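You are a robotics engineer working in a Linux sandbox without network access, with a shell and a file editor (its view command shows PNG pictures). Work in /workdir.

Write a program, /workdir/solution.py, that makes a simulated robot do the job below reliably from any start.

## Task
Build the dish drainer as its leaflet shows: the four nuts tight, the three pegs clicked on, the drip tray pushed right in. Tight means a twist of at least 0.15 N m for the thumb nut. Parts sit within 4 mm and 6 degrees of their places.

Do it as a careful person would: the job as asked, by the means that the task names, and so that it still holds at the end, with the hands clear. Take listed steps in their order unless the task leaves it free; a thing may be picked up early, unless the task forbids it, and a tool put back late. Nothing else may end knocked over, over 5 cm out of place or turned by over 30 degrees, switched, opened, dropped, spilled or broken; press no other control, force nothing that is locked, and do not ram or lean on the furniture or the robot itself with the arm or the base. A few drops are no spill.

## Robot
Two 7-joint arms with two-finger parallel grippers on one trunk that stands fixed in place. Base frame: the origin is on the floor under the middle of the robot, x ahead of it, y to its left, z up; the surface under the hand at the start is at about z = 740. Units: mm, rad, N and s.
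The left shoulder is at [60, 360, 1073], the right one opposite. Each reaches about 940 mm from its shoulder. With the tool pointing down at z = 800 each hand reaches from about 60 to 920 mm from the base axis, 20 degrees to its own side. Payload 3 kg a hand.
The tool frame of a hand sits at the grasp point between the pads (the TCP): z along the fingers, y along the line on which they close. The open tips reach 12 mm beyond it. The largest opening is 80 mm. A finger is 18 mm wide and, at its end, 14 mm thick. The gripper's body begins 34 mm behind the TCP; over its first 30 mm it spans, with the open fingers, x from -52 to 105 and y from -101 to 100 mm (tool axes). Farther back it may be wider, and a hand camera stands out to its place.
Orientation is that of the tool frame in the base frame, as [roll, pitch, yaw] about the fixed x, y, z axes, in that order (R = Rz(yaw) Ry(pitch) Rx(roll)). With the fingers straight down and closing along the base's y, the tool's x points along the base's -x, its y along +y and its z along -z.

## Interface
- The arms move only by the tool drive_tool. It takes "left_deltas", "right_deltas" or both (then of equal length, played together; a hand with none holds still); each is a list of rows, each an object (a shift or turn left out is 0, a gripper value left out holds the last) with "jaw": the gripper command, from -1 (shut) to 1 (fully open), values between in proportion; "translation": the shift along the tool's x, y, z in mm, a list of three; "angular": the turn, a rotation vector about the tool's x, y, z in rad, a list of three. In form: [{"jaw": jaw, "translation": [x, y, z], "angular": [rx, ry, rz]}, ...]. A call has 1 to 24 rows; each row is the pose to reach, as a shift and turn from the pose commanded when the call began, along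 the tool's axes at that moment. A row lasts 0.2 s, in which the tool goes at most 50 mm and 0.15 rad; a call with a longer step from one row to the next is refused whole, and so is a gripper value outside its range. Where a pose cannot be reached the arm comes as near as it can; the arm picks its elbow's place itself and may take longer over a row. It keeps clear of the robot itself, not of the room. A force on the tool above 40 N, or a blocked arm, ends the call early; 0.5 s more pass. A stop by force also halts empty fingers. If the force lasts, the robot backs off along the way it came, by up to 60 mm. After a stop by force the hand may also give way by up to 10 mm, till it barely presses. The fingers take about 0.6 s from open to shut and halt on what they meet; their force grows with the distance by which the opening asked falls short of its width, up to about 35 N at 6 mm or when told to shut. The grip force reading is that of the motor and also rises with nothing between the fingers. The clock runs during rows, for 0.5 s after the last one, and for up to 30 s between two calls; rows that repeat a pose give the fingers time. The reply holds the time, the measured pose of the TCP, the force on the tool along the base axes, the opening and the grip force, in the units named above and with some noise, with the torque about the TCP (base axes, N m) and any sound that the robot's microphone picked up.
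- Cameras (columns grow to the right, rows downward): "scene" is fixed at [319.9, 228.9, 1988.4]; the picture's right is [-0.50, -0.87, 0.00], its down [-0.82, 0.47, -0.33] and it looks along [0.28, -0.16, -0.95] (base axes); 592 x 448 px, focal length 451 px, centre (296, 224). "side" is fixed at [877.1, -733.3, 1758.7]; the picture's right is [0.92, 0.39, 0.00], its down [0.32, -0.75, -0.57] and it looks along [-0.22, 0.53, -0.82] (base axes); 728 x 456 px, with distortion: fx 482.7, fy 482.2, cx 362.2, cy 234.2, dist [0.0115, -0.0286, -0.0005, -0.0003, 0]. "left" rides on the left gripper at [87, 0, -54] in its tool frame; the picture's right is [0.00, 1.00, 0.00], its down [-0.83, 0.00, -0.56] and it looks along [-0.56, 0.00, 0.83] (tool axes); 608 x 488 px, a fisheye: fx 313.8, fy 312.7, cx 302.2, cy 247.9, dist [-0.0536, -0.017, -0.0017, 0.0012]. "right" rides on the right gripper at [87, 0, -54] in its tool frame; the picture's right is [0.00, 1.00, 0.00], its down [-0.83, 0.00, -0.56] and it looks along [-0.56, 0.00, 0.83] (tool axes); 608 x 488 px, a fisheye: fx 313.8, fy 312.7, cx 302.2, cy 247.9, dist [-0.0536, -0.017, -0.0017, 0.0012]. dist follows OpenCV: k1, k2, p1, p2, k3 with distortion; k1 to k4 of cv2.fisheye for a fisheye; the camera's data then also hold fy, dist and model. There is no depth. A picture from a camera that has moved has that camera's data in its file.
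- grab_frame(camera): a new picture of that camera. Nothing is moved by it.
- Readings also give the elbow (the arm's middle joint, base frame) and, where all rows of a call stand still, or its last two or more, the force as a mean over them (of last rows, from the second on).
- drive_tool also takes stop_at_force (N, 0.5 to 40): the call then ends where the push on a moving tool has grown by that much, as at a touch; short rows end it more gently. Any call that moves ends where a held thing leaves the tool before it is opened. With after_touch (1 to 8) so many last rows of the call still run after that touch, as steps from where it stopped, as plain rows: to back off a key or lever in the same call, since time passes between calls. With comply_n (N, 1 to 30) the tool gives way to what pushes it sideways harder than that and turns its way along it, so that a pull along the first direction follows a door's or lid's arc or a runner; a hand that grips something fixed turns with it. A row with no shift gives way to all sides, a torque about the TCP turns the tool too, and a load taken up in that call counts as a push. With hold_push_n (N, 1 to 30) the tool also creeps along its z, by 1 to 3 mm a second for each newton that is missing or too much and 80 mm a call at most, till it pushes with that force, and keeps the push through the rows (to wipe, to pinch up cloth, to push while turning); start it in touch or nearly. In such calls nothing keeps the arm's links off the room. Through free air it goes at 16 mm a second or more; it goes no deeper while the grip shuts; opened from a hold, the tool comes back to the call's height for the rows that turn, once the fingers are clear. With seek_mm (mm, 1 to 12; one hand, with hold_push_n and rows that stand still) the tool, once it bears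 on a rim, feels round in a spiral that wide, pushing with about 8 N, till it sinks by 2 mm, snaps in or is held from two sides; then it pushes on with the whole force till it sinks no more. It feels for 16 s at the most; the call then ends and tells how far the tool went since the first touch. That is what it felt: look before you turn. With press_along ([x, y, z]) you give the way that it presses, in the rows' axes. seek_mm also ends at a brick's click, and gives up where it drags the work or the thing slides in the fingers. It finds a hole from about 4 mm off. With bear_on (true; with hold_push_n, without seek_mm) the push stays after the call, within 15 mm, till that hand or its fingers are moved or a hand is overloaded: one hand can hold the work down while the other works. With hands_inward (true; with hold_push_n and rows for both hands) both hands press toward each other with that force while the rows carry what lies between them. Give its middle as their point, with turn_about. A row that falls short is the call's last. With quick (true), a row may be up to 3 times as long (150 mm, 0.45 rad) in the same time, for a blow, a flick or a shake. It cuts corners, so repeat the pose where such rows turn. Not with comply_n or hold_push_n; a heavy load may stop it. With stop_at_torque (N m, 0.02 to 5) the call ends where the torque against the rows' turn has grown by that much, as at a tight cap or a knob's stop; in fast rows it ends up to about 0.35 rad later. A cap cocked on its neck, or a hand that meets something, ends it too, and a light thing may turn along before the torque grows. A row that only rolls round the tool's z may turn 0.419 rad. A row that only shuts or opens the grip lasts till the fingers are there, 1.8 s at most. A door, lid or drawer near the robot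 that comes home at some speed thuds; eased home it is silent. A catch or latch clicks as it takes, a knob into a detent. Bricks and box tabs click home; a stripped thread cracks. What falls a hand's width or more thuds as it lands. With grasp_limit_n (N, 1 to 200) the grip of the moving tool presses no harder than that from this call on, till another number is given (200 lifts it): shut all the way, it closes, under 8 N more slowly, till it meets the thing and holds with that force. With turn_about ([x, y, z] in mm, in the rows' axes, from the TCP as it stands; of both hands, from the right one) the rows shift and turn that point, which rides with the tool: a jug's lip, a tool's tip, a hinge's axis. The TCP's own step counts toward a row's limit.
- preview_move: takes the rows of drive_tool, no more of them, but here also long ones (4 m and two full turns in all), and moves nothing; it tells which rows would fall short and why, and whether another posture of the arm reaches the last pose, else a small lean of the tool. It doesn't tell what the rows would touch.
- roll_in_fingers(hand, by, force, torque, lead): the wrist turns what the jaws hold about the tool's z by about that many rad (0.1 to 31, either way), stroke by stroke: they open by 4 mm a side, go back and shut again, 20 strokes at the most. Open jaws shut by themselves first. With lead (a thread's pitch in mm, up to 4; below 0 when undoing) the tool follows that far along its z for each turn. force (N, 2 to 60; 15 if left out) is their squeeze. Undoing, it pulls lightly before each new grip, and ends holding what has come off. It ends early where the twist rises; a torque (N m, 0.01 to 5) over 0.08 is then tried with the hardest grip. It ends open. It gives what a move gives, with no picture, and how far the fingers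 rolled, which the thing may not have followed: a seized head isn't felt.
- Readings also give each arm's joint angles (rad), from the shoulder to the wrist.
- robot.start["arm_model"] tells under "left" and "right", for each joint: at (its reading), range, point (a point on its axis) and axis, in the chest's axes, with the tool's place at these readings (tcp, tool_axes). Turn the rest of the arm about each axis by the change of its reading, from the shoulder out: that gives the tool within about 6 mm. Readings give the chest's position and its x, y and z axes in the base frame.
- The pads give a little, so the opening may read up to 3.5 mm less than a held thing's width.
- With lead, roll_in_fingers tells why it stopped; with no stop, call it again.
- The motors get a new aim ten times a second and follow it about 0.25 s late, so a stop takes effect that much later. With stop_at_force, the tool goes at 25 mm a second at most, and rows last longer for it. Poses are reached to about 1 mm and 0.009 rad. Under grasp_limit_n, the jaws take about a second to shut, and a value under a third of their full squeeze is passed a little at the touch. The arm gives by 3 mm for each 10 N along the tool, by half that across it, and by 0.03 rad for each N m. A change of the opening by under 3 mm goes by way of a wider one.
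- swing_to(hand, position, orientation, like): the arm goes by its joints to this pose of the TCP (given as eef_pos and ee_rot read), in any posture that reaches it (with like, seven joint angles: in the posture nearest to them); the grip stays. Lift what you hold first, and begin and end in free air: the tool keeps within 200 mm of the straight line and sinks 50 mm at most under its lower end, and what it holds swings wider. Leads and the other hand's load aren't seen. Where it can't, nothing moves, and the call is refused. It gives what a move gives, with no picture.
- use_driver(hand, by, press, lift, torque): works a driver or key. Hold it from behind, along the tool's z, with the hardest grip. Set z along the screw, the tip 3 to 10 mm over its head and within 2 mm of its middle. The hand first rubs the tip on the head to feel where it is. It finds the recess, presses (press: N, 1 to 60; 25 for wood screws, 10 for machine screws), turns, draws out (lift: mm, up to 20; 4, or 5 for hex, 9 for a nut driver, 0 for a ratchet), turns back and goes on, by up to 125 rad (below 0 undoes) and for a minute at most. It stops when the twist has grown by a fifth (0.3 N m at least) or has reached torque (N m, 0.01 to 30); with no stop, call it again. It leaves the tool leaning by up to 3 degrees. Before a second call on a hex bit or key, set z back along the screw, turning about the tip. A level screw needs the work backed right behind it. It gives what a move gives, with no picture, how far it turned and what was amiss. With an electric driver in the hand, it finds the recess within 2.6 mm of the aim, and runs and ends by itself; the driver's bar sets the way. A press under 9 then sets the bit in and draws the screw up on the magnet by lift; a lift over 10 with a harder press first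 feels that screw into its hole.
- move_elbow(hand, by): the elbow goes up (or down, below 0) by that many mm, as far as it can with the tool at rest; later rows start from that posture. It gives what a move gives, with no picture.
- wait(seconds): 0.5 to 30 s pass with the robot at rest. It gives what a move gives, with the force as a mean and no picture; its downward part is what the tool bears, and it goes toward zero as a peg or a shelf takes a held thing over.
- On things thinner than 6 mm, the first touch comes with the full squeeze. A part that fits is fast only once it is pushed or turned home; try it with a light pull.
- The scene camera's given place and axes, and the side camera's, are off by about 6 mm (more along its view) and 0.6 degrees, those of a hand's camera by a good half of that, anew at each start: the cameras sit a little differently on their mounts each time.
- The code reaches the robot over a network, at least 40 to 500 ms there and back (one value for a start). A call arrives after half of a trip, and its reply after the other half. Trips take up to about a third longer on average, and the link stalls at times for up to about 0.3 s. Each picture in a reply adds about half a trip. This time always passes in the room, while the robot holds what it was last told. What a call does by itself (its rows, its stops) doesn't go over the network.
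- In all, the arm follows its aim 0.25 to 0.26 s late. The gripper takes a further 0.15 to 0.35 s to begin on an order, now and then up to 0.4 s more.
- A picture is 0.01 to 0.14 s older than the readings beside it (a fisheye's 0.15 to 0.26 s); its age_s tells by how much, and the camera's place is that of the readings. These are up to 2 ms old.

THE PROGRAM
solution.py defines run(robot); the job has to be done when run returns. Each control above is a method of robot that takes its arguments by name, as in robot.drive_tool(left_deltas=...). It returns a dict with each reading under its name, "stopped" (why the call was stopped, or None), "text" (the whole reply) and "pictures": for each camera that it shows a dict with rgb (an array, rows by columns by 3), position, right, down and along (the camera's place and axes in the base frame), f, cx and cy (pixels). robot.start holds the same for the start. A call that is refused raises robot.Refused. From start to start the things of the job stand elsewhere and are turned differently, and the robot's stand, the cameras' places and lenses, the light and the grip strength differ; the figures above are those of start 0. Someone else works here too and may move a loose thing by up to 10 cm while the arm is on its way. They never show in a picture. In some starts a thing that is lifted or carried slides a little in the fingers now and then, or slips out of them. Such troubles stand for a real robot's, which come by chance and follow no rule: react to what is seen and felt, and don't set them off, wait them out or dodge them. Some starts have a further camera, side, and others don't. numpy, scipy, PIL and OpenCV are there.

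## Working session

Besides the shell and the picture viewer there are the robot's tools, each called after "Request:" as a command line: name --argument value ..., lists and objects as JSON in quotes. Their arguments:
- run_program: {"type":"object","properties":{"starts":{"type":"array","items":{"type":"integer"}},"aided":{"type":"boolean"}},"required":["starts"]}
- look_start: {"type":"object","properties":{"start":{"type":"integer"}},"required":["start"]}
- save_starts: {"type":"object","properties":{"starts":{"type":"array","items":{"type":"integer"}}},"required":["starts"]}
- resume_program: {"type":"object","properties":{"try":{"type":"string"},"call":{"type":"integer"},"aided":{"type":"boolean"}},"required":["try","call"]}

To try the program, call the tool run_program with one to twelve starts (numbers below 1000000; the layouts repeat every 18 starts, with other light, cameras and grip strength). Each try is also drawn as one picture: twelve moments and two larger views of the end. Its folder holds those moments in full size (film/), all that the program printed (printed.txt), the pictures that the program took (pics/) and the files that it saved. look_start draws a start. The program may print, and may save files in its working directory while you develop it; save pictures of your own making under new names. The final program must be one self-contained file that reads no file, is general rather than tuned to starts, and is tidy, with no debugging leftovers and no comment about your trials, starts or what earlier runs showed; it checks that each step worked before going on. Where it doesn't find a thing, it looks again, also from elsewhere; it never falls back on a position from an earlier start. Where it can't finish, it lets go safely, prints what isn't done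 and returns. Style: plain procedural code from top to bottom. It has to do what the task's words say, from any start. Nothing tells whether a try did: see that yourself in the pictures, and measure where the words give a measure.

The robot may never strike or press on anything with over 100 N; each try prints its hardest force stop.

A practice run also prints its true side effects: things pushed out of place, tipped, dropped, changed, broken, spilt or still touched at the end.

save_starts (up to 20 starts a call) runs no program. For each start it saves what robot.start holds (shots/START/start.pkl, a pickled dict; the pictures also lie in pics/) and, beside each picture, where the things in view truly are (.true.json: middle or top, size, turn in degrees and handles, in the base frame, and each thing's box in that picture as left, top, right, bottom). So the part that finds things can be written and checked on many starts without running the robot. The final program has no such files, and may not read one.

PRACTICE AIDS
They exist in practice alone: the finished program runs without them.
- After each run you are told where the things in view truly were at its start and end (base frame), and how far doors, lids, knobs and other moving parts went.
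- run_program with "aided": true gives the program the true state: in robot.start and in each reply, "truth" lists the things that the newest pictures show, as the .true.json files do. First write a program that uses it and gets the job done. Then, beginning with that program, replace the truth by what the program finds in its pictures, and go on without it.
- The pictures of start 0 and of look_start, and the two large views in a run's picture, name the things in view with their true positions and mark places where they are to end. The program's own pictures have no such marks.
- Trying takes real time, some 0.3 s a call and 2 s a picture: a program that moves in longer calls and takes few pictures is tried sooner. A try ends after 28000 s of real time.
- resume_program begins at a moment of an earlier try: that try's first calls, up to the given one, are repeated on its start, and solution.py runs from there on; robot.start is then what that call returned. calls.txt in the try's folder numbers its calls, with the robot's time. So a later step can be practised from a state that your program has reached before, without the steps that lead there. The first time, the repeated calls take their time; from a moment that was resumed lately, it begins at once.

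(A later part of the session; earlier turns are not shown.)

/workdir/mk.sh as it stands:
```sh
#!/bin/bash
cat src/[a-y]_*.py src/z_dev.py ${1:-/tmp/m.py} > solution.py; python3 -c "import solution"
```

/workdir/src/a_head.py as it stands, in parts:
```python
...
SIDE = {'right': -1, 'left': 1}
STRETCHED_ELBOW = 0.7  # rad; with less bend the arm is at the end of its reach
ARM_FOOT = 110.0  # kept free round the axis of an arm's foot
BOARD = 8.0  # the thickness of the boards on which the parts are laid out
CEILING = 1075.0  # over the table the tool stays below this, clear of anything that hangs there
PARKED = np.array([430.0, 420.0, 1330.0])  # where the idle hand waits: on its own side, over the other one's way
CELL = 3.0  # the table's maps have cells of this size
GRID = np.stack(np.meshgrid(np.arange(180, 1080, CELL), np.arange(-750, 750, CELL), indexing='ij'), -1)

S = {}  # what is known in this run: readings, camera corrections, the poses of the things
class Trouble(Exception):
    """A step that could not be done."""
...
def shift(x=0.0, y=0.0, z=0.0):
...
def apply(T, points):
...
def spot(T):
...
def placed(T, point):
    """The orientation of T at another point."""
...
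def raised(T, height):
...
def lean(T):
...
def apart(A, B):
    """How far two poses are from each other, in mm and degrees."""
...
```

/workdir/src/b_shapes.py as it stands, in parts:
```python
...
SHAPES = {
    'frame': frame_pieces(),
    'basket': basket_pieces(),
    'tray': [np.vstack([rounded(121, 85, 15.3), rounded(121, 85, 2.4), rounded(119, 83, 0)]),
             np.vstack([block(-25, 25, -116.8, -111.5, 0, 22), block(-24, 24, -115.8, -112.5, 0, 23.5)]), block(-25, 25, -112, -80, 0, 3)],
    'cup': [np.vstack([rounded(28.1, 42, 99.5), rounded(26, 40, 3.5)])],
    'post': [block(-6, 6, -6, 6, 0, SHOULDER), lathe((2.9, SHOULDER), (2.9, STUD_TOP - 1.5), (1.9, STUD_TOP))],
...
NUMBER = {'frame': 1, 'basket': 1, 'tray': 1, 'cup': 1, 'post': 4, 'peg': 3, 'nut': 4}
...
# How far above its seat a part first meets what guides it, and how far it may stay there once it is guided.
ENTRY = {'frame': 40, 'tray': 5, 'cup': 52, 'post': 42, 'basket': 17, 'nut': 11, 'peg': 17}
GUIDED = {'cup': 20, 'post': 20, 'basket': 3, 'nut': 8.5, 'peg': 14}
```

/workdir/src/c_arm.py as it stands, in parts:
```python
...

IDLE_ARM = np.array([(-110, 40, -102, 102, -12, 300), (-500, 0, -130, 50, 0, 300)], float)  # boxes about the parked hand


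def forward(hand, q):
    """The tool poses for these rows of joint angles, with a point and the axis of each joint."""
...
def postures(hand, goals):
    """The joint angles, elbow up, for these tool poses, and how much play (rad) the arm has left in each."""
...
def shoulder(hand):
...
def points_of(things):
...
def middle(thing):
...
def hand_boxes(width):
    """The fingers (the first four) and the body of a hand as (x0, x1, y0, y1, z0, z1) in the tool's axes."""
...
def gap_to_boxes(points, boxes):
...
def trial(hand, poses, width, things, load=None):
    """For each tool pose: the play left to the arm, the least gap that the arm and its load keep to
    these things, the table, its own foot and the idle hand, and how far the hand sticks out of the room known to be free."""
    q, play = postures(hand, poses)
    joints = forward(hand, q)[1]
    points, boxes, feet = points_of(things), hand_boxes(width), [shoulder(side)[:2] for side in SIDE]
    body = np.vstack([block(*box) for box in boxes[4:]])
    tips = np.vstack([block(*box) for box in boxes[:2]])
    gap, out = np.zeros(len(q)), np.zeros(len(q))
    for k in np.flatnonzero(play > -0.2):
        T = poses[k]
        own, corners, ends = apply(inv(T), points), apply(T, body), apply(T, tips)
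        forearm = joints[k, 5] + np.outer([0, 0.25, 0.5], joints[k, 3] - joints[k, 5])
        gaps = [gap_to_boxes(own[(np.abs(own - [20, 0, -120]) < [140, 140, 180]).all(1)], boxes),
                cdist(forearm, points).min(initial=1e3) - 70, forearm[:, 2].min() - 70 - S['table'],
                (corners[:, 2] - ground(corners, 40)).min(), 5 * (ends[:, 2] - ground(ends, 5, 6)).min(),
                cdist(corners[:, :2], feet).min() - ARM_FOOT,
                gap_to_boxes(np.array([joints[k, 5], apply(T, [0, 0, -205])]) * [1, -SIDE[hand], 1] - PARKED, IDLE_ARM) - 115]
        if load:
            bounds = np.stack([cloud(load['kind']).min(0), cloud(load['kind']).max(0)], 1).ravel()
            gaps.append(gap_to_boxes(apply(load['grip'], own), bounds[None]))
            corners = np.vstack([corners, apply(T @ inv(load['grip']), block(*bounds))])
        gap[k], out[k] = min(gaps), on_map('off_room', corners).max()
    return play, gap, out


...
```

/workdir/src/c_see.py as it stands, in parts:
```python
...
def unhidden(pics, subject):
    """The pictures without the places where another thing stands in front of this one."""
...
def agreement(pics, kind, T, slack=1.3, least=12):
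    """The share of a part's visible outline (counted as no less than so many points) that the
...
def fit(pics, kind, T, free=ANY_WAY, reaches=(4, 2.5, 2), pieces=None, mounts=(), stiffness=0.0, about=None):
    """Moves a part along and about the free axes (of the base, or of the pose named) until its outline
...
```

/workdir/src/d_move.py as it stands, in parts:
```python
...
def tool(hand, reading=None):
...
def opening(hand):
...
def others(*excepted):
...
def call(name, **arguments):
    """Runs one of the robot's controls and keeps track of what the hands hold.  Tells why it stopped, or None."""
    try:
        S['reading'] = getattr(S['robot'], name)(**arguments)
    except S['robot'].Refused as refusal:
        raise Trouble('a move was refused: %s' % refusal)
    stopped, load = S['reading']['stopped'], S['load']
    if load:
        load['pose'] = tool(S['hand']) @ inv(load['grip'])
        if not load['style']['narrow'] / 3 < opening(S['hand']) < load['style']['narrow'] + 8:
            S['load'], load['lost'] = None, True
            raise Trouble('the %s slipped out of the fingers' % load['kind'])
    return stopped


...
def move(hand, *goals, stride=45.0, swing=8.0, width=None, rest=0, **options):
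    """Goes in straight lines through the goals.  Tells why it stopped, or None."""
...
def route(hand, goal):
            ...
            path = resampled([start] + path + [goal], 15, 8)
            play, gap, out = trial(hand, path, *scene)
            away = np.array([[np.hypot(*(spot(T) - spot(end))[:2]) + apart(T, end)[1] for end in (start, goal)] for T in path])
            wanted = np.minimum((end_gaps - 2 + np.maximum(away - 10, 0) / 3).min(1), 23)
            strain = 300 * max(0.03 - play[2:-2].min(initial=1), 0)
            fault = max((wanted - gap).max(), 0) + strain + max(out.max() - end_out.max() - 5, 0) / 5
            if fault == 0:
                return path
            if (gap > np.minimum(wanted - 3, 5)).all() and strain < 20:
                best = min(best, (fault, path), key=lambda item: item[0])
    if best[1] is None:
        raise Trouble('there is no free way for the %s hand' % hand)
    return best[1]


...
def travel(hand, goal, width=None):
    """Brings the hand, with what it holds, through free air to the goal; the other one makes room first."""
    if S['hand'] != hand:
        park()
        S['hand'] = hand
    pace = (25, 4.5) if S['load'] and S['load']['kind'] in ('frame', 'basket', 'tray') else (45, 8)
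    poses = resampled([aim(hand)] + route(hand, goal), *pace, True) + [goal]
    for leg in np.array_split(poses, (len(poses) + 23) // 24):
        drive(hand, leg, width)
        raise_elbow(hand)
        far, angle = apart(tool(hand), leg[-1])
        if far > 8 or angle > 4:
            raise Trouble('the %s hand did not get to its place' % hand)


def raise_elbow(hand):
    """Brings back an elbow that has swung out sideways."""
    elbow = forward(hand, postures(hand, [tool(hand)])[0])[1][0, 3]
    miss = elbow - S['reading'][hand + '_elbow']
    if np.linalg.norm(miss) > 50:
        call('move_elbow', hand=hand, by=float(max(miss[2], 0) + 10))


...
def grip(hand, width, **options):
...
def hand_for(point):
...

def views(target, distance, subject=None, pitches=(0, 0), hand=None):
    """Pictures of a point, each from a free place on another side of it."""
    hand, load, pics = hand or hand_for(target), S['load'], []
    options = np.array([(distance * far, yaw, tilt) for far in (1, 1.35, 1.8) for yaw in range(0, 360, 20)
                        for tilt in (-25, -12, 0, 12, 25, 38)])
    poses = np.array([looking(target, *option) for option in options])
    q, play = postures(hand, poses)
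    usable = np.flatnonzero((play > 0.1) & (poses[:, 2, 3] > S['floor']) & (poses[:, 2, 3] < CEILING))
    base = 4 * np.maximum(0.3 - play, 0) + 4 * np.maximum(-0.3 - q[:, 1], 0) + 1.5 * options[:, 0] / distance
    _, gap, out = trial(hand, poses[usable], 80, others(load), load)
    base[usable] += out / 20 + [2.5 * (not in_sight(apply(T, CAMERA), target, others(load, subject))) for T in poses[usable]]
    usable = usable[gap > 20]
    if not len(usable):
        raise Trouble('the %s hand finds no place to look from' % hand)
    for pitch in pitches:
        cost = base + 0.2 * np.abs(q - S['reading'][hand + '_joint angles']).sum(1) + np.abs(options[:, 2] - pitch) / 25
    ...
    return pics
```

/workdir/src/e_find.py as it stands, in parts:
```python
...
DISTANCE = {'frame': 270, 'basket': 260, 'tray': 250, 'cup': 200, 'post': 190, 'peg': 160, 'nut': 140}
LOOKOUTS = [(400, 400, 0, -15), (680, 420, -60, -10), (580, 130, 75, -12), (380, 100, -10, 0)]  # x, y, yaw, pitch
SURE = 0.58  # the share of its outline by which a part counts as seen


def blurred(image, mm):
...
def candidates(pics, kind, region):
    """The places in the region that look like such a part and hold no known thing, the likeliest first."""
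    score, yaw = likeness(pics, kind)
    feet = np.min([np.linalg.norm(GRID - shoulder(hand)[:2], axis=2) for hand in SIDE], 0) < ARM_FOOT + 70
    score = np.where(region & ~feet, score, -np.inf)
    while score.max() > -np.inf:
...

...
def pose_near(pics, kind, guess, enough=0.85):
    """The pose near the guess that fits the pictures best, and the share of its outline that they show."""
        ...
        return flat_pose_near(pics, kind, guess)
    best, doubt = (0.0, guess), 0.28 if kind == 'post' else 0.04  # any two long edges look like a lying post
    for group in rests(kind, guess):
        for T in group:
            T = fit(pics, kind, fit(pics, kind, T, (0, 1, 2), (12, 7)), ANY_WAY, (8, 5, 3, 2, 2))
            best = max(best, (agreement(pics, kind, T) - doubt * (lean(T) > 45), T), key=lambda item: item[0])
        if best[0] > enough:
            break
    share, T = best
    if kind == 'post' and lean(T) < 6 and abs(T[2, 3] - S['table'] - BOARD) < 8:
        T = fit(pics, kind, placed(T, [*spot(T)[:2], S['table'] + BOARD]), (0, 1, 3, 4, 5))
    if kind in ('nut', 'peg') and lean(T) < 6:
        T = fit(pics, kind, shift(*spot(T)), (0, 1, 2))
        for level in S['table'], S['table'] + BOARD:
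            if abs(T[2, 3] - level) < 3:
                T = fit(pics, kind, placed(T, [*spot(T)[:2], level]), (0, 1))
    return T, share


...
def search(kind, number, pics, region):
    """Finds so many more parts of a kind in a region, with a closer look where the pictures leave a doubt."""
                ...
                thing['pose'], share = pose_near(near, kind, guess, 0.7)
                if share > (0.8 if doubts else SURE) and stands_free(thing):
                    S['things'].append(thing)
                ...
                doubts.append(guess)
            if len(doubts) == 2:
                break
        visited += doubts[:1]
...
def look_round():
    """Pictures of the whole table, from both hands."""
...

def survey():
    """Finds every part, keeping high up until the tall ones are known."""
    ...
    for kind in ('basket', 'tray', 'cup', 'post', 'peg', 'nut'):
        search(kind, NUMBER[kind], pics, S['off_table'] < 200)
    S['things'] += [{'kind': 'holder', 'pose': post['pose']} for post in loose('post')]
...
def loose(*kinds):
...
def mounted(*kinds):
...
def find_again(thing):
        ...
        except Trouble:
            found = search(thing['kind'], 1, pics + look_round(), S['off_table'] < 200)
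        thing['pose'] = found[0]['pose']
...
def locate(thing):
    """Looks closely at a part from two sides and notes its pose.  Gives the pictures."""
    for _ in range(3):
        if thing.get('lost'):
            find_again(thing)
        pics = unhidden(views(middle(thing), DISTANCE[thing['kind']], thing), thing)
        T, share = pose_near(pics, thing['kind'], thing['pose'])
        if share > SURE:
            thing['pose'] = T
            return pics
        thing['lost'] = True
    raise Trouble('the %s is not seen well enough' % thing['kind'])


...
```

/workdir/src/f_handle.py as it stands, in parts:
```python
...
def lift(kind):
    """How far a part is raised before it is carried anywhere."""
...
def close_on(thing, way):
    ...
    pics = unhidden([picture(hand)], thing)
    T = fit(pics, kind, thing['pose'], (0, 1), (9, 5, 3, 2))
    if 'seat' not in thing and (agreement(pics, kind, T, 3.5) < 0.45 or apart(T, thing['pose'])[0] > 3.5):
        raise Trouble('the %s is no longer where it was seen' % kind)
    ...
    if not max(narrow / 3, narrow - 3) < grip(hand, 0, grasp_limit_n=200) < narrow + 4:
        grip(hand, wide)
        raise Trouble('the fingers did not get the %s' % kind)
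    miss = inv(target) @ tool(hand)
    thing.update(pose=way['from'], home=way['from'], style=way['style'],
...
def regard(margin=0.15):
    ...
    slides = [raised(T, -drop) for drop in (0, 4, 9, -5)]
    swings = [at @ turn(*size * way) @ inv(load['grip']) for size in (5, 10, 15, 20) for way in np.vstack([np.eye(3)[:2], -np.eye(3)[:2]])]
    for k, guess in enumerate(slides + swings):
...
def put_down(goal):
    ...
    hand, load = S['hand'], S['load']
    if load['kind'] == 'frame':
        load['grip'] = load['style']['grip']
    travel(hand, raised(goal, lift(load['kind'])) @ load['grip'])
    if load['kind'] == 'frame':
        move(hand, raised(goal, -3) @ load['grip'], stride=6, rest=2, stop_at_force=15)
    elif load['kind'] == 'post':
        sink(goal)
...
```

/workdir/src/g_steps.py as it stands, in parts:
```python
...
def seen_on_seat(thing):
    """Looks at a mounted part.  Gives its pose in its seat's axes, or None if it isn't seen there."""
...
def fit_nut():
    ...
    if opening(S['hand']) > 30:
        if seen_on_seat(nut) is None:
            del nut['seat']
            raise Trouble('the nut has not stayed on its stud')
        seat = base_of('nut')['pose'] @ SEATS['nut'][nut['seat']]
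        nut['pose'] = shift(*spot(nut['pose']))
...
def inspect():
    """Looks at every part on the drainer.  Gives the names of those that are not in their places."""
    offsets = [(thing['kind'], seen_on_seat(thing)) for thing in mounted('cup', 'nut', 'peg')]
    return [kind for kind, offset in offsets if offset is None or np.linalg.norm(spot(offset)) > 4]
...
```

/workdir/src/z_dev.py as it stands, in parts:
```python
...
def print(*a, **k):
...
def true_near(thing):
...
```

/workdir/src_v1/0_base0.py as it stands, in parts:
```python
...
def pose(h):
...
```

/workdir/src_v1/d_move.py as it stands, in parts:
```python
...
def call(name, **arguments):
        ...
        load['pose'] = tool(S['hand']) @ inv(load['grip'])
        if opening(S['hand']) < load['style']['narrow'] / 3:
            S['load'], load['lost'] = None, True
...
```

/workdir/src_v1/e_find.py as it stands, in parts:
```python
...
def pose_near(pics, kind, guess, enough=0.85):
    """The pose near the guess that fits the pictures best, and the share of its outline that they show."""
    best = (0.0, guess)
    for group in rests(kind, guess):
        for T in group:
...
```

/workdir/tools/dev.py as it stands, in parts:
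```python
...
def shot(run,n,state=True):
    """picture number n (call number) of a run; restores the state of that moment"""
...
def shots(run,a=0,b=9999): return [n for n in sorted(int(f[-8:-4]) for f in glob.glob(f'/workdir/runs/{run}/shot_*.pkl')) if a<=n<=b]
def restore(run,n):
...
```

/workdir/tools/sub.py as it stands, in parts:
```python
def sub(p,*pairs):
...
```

```bash
cd /workdir && cat > /tmp/e.py <<'E'
import sys; sys.path.insert(0,'tools')
from sub import sub
sub('src/a_head.py',
("ARM_FOOT = 110.0  # kept free round the axis of an arm's foot\n",
 "ARM_FOOT = 110.0  # kept free round the axis of an arm's foot\nOTHER_ARM = 250.0  # the wrist of a hand that crosses over keeps so far from the other arm's foot\n"),
("over the other one's way\n", "over the other one's way\nIDLE_ARM = np.array([(-110, 40, -102, 102, -12, 300), (-500, 0, -130, 50, 0, 300)], float)  # boxes about that place\n"))
sub('src/b_shapes.py',("ENTRY = {'frame': 40,","ENTRY = {'frame': 90,"))
sub('src/c_arm.py',
("IDLE_ARM = np.array([(-110, 40, -102, 102, -12, 300), (-500, 0, -130, 50, 0, 300)], float)  # boxes about the parked hand\n\n\n",""),
("""    points, boxes, feet = points_of(things), hand_boxes(width), [shoulder(side)[:2] for side in SIDE]
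""","""    points, boxes = points_of(things), hand_boxes(width)
    feet = shoulder(hand)[:2] * [[1, 1], [1, -1]]
"""),
("""        gaps = [gap_to""","""        wrist = np.array([joints[k, 5], apply(T, [0, 0, -205])])
        gaps = [gap_to"""),
("""                cdist(corners[:, :2], feet).min() - ARM_FOOT,
                gap_to_boxes(np.array([joints[k, 5], apply(T, [0, 0, -205])]) * [1, -SIDE[hand], 1] - PARKED, IDLE_ARM) - 115]
""","""                cdist(corners[:, :2], feet).min() - ARM_FOOT, cdist(wrist[:, :2], feet[1:]).min() - OTHER_ARM,
                gap_to_boxes(wrist * [1, -SIDE[hand], 1] - PARKED, IDLE_ARM) - 115]
"""),
("its own foot and the idle hand,","the arms' feet and the idle arm,"))
sub('src/d_move.py',
("""        if not load['style']['narrow'] / 3 < opening(S['hand']) < load['style']['narrow'] + 8:""",
 """        if opening(S['hand']) < load['style']['narrow'] / 3:"""),
("""and strain < 20:""","""and strain < 20 and out.max() < end_out.max() + 25:"""),
("(len(poses) + 23) // 24):","(len(poses) + 15) // 16):"),
('''    """Brings back an elbow that has swung out sideways."""
    elbow = forward(hand, postures(hand, [tool(hand)])[0])[1][0, 3]
    miss = elbow - S['reading'][hand + '_elbow']
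''','''    """Brings back an elbow that has swung out sideways, or an upper arm that has wound itself round."""
    q, now = postures(hand, [tool(hand)])[0], np.array(S['reading'][hand + '_joint angles'])
    if abs(q[0, 0] - now[0]) > 1.5:
        _, gap, out = trial(hand, forward(hand, np.linspace(now, q[0], 12))[0], 80, others(S['load']), S['load'])
        if gap.min() > 25 and out.max() < 10:
            call('swing_to', hand=hand, position=S['reading'][hand + '_eef_pos'], orientation=S['reading'][hand + '_ee_rot'],
                 like=q[0].tolist())
    miss = forward(hand, q)[1][0, 3] - S['reading'][hand + '_elbow']
'''),
('''def views(target, distance, subject=None, pitches=(0, 0), hand=None):
    """Pictures of a point, each from a free place on another side of it."""
    hand, load, pics = hand or hand_for(target), S['load'], []
''','''def views(target, distance, subject=None, pitches=(0, 0), hand=None, earlier=()):
    """Pictures of a point (after the earlier ones), each from a free place on another side of it."""
    hand, load, pics = hand or hand_for(target), S['load'], list(earlier)
'''),
("    usable = usable[gap > 20]\n","    usable = usable[(gap > 20) & (out < 12)]\n"))
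sub('src/e_find.py',
("SURE = 0.58  # the share of its outline by which a part counts as seen\n",
 "SURE = 0.58  # the share of its outline by which a part counts as seen\nSURE_OF_POST = 0.75  # a post has no colour of its own, so more must be seen of it\n"),
('''    """The places in the region that look like such a part and hold no known thing, the likeliest first."""''',
 '''    """The places that look like such a part and hold no known thing, the likeliest first.  The region is a map of weights."""'''),
("np.where(region & ~feet, score, -np.inf)","np.where((region > 0) & ~feet, score * region, -np.inf)"),
("""    best, doubt = (0.0, guess), 0.28 if kind == 'post' else 0.04  # any two long edges look like a lying post
""","""    best = (0.0, guess)
"""),
("""            best = max(best, (agreement(pics, kind, T) - doubt * (lean(T) > 45), T), key=lambda item: item[0])
""","""            doubt = 0.14 * (lean(T) > 3.5) if kind == 'post' else 0.04 * (lean(T) > 45)
            best = max(best, (agreement(pics, kind, T) - doubt, T), key=lambda item: item[0])
"""),
("""    share, T = best
    if kind == 'post' and lean(T) < 6 and abs(T[2, 3] - S['table'] - BOARD) < 8:
        T = fit(pics, kind, placed(T, [*spot(T)[:2], S['table'] + BOARD]), (0, 1, 3, 4, 5))
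    if kind in ('nut', 'peg') and lean(T) < 6:
        T = fit(pics, kind, shift(*spot(T)), (0, 1, 2))
        for level in S['table'], S['table'] + BOARD:
            if abs(T[2, 3] - level) < 3:
                T = fit(pics, kind, placed(T, [*spot(T)[:2], level]), (0, 1))
    return T, share
""","""    return grounded(pics, kind, best[1]), best[0]


def grounded(pics, kind, T):
    \"\"\"Refines a pose by the knowledge that a part so near the table or a board rests on it.\"\"\"
    upright = kind in ('nut', 'peg') and lean(T) < 6
    if upright:
        T = fit(pics, kind, shift(*spot(T)), (0, 1, 2))
    levels = S['table'] + np.array([BOARD] if kind == 'post' and lean(T) < 45 else [0, BOARD])
    for _ in range(2):
        rise = min(levels - apply(T, np.vstack(SHAPES[kind]))[:, 2].min(), key=abs)
        if abs(rise) < 6:
            T = fit(pics, kind, raised(T, rise), (0, 1) if upright else (0, 1, 3, 4, 5))
    return T


def sure(kind):
    return SURE_OF_POST if kind == 'post' else SURE
"""),
("if share > (0.8 if doubts else SURE) and","if share > (0.8 if doubts else sure(kind)) and"),
("            if len(doubts) == 2:\n","            if len(doubts) == 6:\n"),
("""        search(kind, NUMBER[kind], pics, S['off_table'] < 200)""","""        search(kind, NUMBER[kind], pics, whole_table())"""),
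("pics + look_round(), S['off_table'] < 200)","pics + look_round(), whole_table())"),
("""def survey():""","""def whole_table():
    return np.interp(S['off_table'], [0, 200], [1, 0.5], right=0)


def survey():"""),
("""        pics = unhidden(views(middle(thing), DISTANCE[thing['kind']], thing), thing)
        T, share = pose_near(pics, thing['kind'], thing['pose'])
        if share > SURE:
            thing['pose'] = T
            return pics
        thing['lost'] = True
    raise Trouble('the %s is not seen well enough' % thing['kind'])
""","""        pics = unhidden(views(middle(thing), DISTANCE[kind], thing), thing)
        T, share = pose_near(pics, kind, thing['pose'])
        if 0.4 < share < 0.8:
            pics = unhidden(views(middle(thing), DISTANCE[kind], thing, earlier=pics), thing)
            T, share = pose_near(pics, kind, thing['pose'])
        if share > SURE:
            thing['pose'] = T
            return pics
        thing['lost'] = True
    raise Trouble('the %s is not seen well enough' % kind)
"""),
('''    """Looks closely at a part from two sides and notes its pose.  Gives the pictures."""
''','''    """Looks closely at a part from two sides, or from more if in doubt, and notes its pose.  Gives the pictures."""
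    kind = thing['kind']
'''))
sub('src/f_handle.py',
("""    T = fit(pics, kind, thing['pose'], (0, 1), (9, 5, 3, 2))
    if 'seat' not in thing and (agreement(pics, kind, T, 3.5) < 0.45 or apart(T, thing['pose'])[0] > 3.5):""",
"""    T = fit(pics, kind, thing['pose'], (0, 1), (9, 5, 3, 2), stiffness=2)
    if 'seat' not in thing and (agreement(pics, kind, T, 3.5) < 0.45 or apart(T, thing['pose'])[0] > 5):"""),
("""        grip(hand, wide)
        raise Trouble('the fingers did not get""","""        grip(hand, wide)
        thing.pop('seat', None)
        raise Trouble('the fingers did not get"""),
("for size in (5, 10, 15, 20) for way","for size in range(5, 35, 5) for way"),
("""    if load['kind'] == 'frame':
        load['grip'] = load['style']['grip']
    travel(hand, raised(goal, lift(load['kind'])) @ load['grip'])
    if load['kind'] == 'frame':
        move(hand, raised(goal, -3) @ load['grip'], stride=6, rest=2, stop_at_force=15)
""","""    G = load['style']['grip'] if load['kind'] == 'frame' else load['grip']  # the frame hangs askew until its legs bear it
    travel(hand, raised(goal, lift(load['kind'])) @ G)
    if load['kind'] == 'frame':
        move(hand, raised(goal, -3) @ G, stride=6, rest=2, stop_at_force=15)
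"""))
sub('src/g_steps.py',
("""        if seen_on_seat(nut) is None:
            del nut['seat']
            raise Trouble('the nut has not stayed on its stud')
""","""        seen_on_seat(nut)
"""),
("mounted('cup', 'nut', 'peg')]","mounted('cup', 'peg')]"),
("Looks at every part on the drainer.","Looks at the cup and the pegs."))
E
python3 /tmp/e.py && ./mk.sh /tmp/m0.py; grep -h "located" runs/02[67]_*/dev.log | awk '{for(i=1;i<=NF;i++) if($i=="ERR") print $4, $(i-1)}' | sort | awk '{a[$1]=a[$1]" "$2} END{for(k in a) print k, substr(a[k],1,90)}'
```

```text
basket  0.99 0.99 1.00 1.00 1.00 1.00 1.00 1.00 1.00 1.00
nut  0.67 0.70 0.73 0.74 0.81 0.82 0.83 0.83 0.84 0.86 0.87 0.87 0.88 0.88 0.88 0.89 0.89 0.89
frame  0.96 0.96 0.96 0.96 0.96 0.97 0.97 0.97 0.97 0.97 0.97 0.97 0.97 0.98 0.98 0.98 0.98 0.98
cup  0.87 0.92 0.94 0.96 0.96 0.96 0.97 0.98 0.98 0.99 1.00
peg  0.97 0.97 0.99 0.99 0.99 0.99 0.99 0.99 0.99 0.99 1.00 1.00 1.00 1.00 1.00 1.00 1.00 1.00
post  0.82 0.83 0.85 0.86 0.86 0.87 0.87 0.87 0.87 0.88 0.88 0.88 0.88 0.89 0.89 0.89 0.89 0.89
tray  0.58 0.69 0.70 0.70 0.71 0.72 0.72 0.73 0.74 0.75 0.78 0.79 0.80 0.82 0.84 0.85 0.85 0.87
```

```bash
cd /workdir && export OMP_NUM_THREADS=1 && sed -i "s/'cup': \[np.vstack(\[rounded(28.1, 42, 99.5), rounded(26, 40, 3.5)\])\]/'cup': [np.vstack([rounded(28.1, 42, 99.5), rounded(26, 40, 3.5), rounded(20, 34, 0)])]/" src/b_shapes.py && ./mk.sh /tmp/m0.py && grep -B2 -A3 "FIND AGAIN tray" runs/027_start20/dev.log | cut -c1-200; grep "located tray" runs/02[67]*/dev.log | awk '$(NF-6)<0.72' | cut -c1-170; cat > /tmp/a.py <<'E'
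import sys,re; sys.path.insert(0,'/workdir/tools')
from dev import *
solution.log=lambda *a:None
for run in sys.argv[1:]:
    for l in open(f'runs/{run}/dev.log'):
        m=re.search(r'#(\d+) +located (nut|cup|peg|post) \[(.*?)\].*ERR (\[.*?\]).*tilt (\d+)',l)
        if not m: continue
        n=int(m[1]); kind=m[2]; old=np.array(m[4][1:-1].split(),float)
        if kind in('peg','post') or (kind=='nut' and m[5]=='0' and np.abs(old).max()<1): continue
        restore(run,n); ns=shots(run,0,n)[-2:]; pics=[shot(run,k) for k in ns]
        th=min(loose(kind),key=lambda t:np.linalg.norm(spot(t['pose'])-np.array(m[3].split(),float)))
        T,sh=pose_near(unhidden(pics,th),kind,th['pose']); th['pose']=T
        print(run,n,kind,'old',old,'new',true_near(th),'lean %.0f'%lean(T),'%.2f'%sh)
E
(python3 /tmp/a.py 027_start{18,20,22,23} & python3 /tmp/a.py 027_start{25,27} 026_start{1,3,6,12}; wait)
```

```text
 337.3 #114  located frame [670.9 -42.1 741.1] y-90.7 t[-0.   0.1] 0.98 ERR [ 0.5 -0.5  1.2] y0 tilt 0
 337.3 #114  == fit_tray
 355.8 #120  FIND AGAIN tray
 369.7 #126  found tray ['[614.5 296.5 747.2] y3.6 t[ 0.2 -0. ]']
 379.6 #130  located tray [612.7 295.9 747.2] y3.9 t[-1. -0.] 0.82 ERR [ 0.5 -0.1 -0.7] y-0 tilt 0
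 405.9 #139  closed left tray cost 1.2 pitch 0 w 2.6 path 0
runs/027_start25/dev.log: 244.6 #87  located tray [402.8 520.8 747.1] y-15.0 t[-0.5 -0.1] 0.88 ERR [ 0.5  0.3 -1. ] y-0 tilt 0
027_start25 145 cup old [-0.1 -0.2 -0.9] new ERR [-1.1  0.1  0.1] y2 tilt 0 lean 1 0.99
027_start25 520 nut old [ 0.6 -0.3 -0. ] new ERR [ 0.6 -0.2 -0.3] y6 tilt 25 lean 25 0.88
027_start27 40 cup old [-0.4 -0.   0.3] new ERR [-0.4 -0.   0.4] y-0 tilt 0 lean 0 0.98
027_start27 136 cup old [0.3 0.2 0.2] new ERR [0.3 0.2 0.4] y-0 tilt 0 lean 0 0.96
027_start27 372 nut old [ 0.6 -0.2  1.2] new ERR [ 0.5 -0.2  0.9] y-7 tilt 27 lean 29 0.94
026_start1 127 cup old [-0.1  0.2  0.1] new ERR [-0.1  0.2  0.2] y-0 tilt 0 lean 0 0.96
026_start3 196 cup old [ 0.5  0.3 -0.8] new ERR [ 0.2  0.5 -0.1] y0 tilt 0 lean 0 0.92
026_start6 162 cup old [-0.1 -0.3 -0.8] new ERR [-0.3  0.1  0.2] y0 tilt 0 lean 0 0.87
026_start12 140 cup old [-0.1 -0.  -0.1] new ERR [-0.1 -0.  -0. ] y0 tilt 0 lean 0 0.94
027_start18 49 nut old [0.  0.2 1.1] new ERR [0.  0.2 1.1] y2 tilt 0 lean 0 0.95
027_start18 150 cup old [-0.  -0.6  0.7] new ERR [ 0.5 -1.  -0. ] y-0 tilt 11 lean 11 0.96
027_start18 375 nut old [ 0.1 -0.3  1.1] new ERR [ 0.1 -0.2  1.1] y-6 tilt 0 lean 0 0.86
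027_start18 457 nut old [-0.7 -0.6  1.1] new ERR [-0.7 -0.6  1.1] y2 tilt 0 lean 0 0.97
027_start18 511 nut old [-0.5 -0.6  1.1] new ERR [-0.5 -0.6  1.1] y3 tilt 0 lean 0 1.00
027_start18 571 nut old [-0.  -0.2  1.1] new ERR [-0.  -0.2  1.1] y0 tilt 0 lean 0 0.95
027_start20 74 nut old [ 0.3 -0.2  1. ] new ERR [ 0.3 -0.2  1. ] y-5 tilt 0 lean 0 0.86
027_start20 188 cup old [0.8 0.1 0.3] new ERR [0.5 0.2 0.9] y-0 tilt 0 lean 0 0.98
027_start20 368 nut old [0.8 0.  1. ] new ERR [0.8 0.  1. ] y-7 tilt 0 lean 0 1.00
027_start20 445 nut old [0.4 0.2 1. ] new ERR [0.4 0.2 1. ] y2 tilt 0 lean 0 1.00
027_start20 503 nut old [0.1 0.5 1. ] new ERR [0.1 0.5 1. ] y-1 tilt 0 lean 0 1.00
027_start20 554 nut old [0.2 0.3 1. ] new ERR [0.2 0.3 1. ] y7 tilt 0 lean 0 0.99
027_start22 140 cup old [ 0.3  0.1 -0.2] new ERR [0.1 0.2 0.1] y-0 tilt 0 lean 0 0.97
027_start22 374 nut old [-0.1 -0.2 -0.3] new ERR [-0.3 -0.2  0.2] y2 tilt 35 lean 37 0.93
027_start23 143 cup old [ 0.   0.2 -0.4] new ERR [-0.3  0.2  0. ] y1 tilt 0 lean 0 1.00
027_start23 304 nut old [-0.2  0.2 -3.3] new ERR [-0.7  0.2  0.2] y-6 tilt 27 lean 30 0.67
027_start23 318 nut old [-0.2  0.1 -3.5] new ERR [-0.7  0.2  0.1] y-2 tilt 27 lean 29 0.73
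027_start23 339 nut old [-0.  -0.1 -2.2] new ERR [-0.5  0.1  0.3] y-6 tilt 27 lean 28 0.70
027_start23 352 nut old [-0.2  0.2 -2.6] new ERR [-0.6  0.2  0.1] y-7 tilt 27 lean 27 0.74
```

```bash
cd /workdir && export OMP_NUM_THREADS=1 && (python3 tools/fake.py 5 > /tmp/f5.log 2>&1 & python3 tools/fake.py 10 > /tmp/f10.log 2>&1; wait); rm -f calls.log state_*.pkl; tail -n 12 /tmp/f5.log | cut -c1-200; grep -c . /tmp/f10.log; grep "closed\|Setback\|Not done\|Error" /tmp/f10.log | cut -c1-150
```

```text
 831.9 #291  on seat tray [0. 1. 0.] y0.0 t[0. 0.] 
 831.9 #291  == inspect
 831.9 #291  drainer [0. 0. 0.] y0.0 t[0. 0.] 1
 831.9 #291  on seat cup [0. 0. 0.] y0.0 t[0. 0.] 
 831.9 #291  drainer [0. 0. 0.] y0.0 t[0. 0.] 1
 831.9 #291  on seat peg [0. 0. 0.] y0.0 t[0. 0.] 
 831.9 #291  drainer [0. 0. 0.] y0.0 t[0. 0.] 1
 831.9 #291  on seat peg [0. 0. 0.] y0.0 t[0. 0.] 
 831.9 #291  drainer [0. 0. 0.] y0.0 t[0. 0.] 1
 831.9 #291  on seat peg [0. 0. 0.] y0.0 t[0. 0.] 
 831.9 #291  == park
###### cpu 90.04378747940063 sim 837.5000000000007
170
   7.9 #3    closed left nut cost 1.3 pitch 0 w 25 path 3
  39.5 #15    closed right peg cost 11.0 pitch 65 w 21 path 5
  74.4 #28  closed left frame cost 0.4 pitch 12 w 3.5 path 0
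 105.7 #39  closed left tray cost 0.8 pitch 18 w 3 path 0
 131.7 #49  closed left tray cost 0.0 pitch 0 w 3 path 0
 189.2 #68  closed right cup cost 0.5 pitch 0 w 56 path 0
 227.3 #81  closed right post cost 1.1 pitch 0 w 12 path 3
 255.5 #91  closed right post cost 0.1 pitch 0 w 12 path 1
 282.3 #101  closed right post cost 1.4 pitch 0 w 12 path 1
 314.0 #112  closed right post cost 1.5 pitch 28 w 12 path 0
 354.0 #126  closed left basket cost 0.5 pitch 8 w 3 path 0
 383.3 #137  closed left nut cost 5.4 pitch 90 w 25 path 3
 412.6 #148  closed left nut cost 1.2 pitch 0 w 25 path 0
 495.1 #175  closed right nut cost 3.3 pitch 32 w 25 path 1
 522.1 #185  closed right nut cost 1.2 pitch 0 w 25 path 0
 612.0 #214  closed left nut cost 1.8 pitch 0 w 25 path 0
 701.4 #244  closed left nut cost 2.2 pitch 0 w 25 path 0
 805.6 #278  closed right peg cost 4.8 pitch 90 w 21 path 1
 838.4 #290  closed right peg cost 0.5 pitch 15 w 12 path 1
 864.4 #300  closed right peg cost 0.4 pitch 0 w 12 path 0
```

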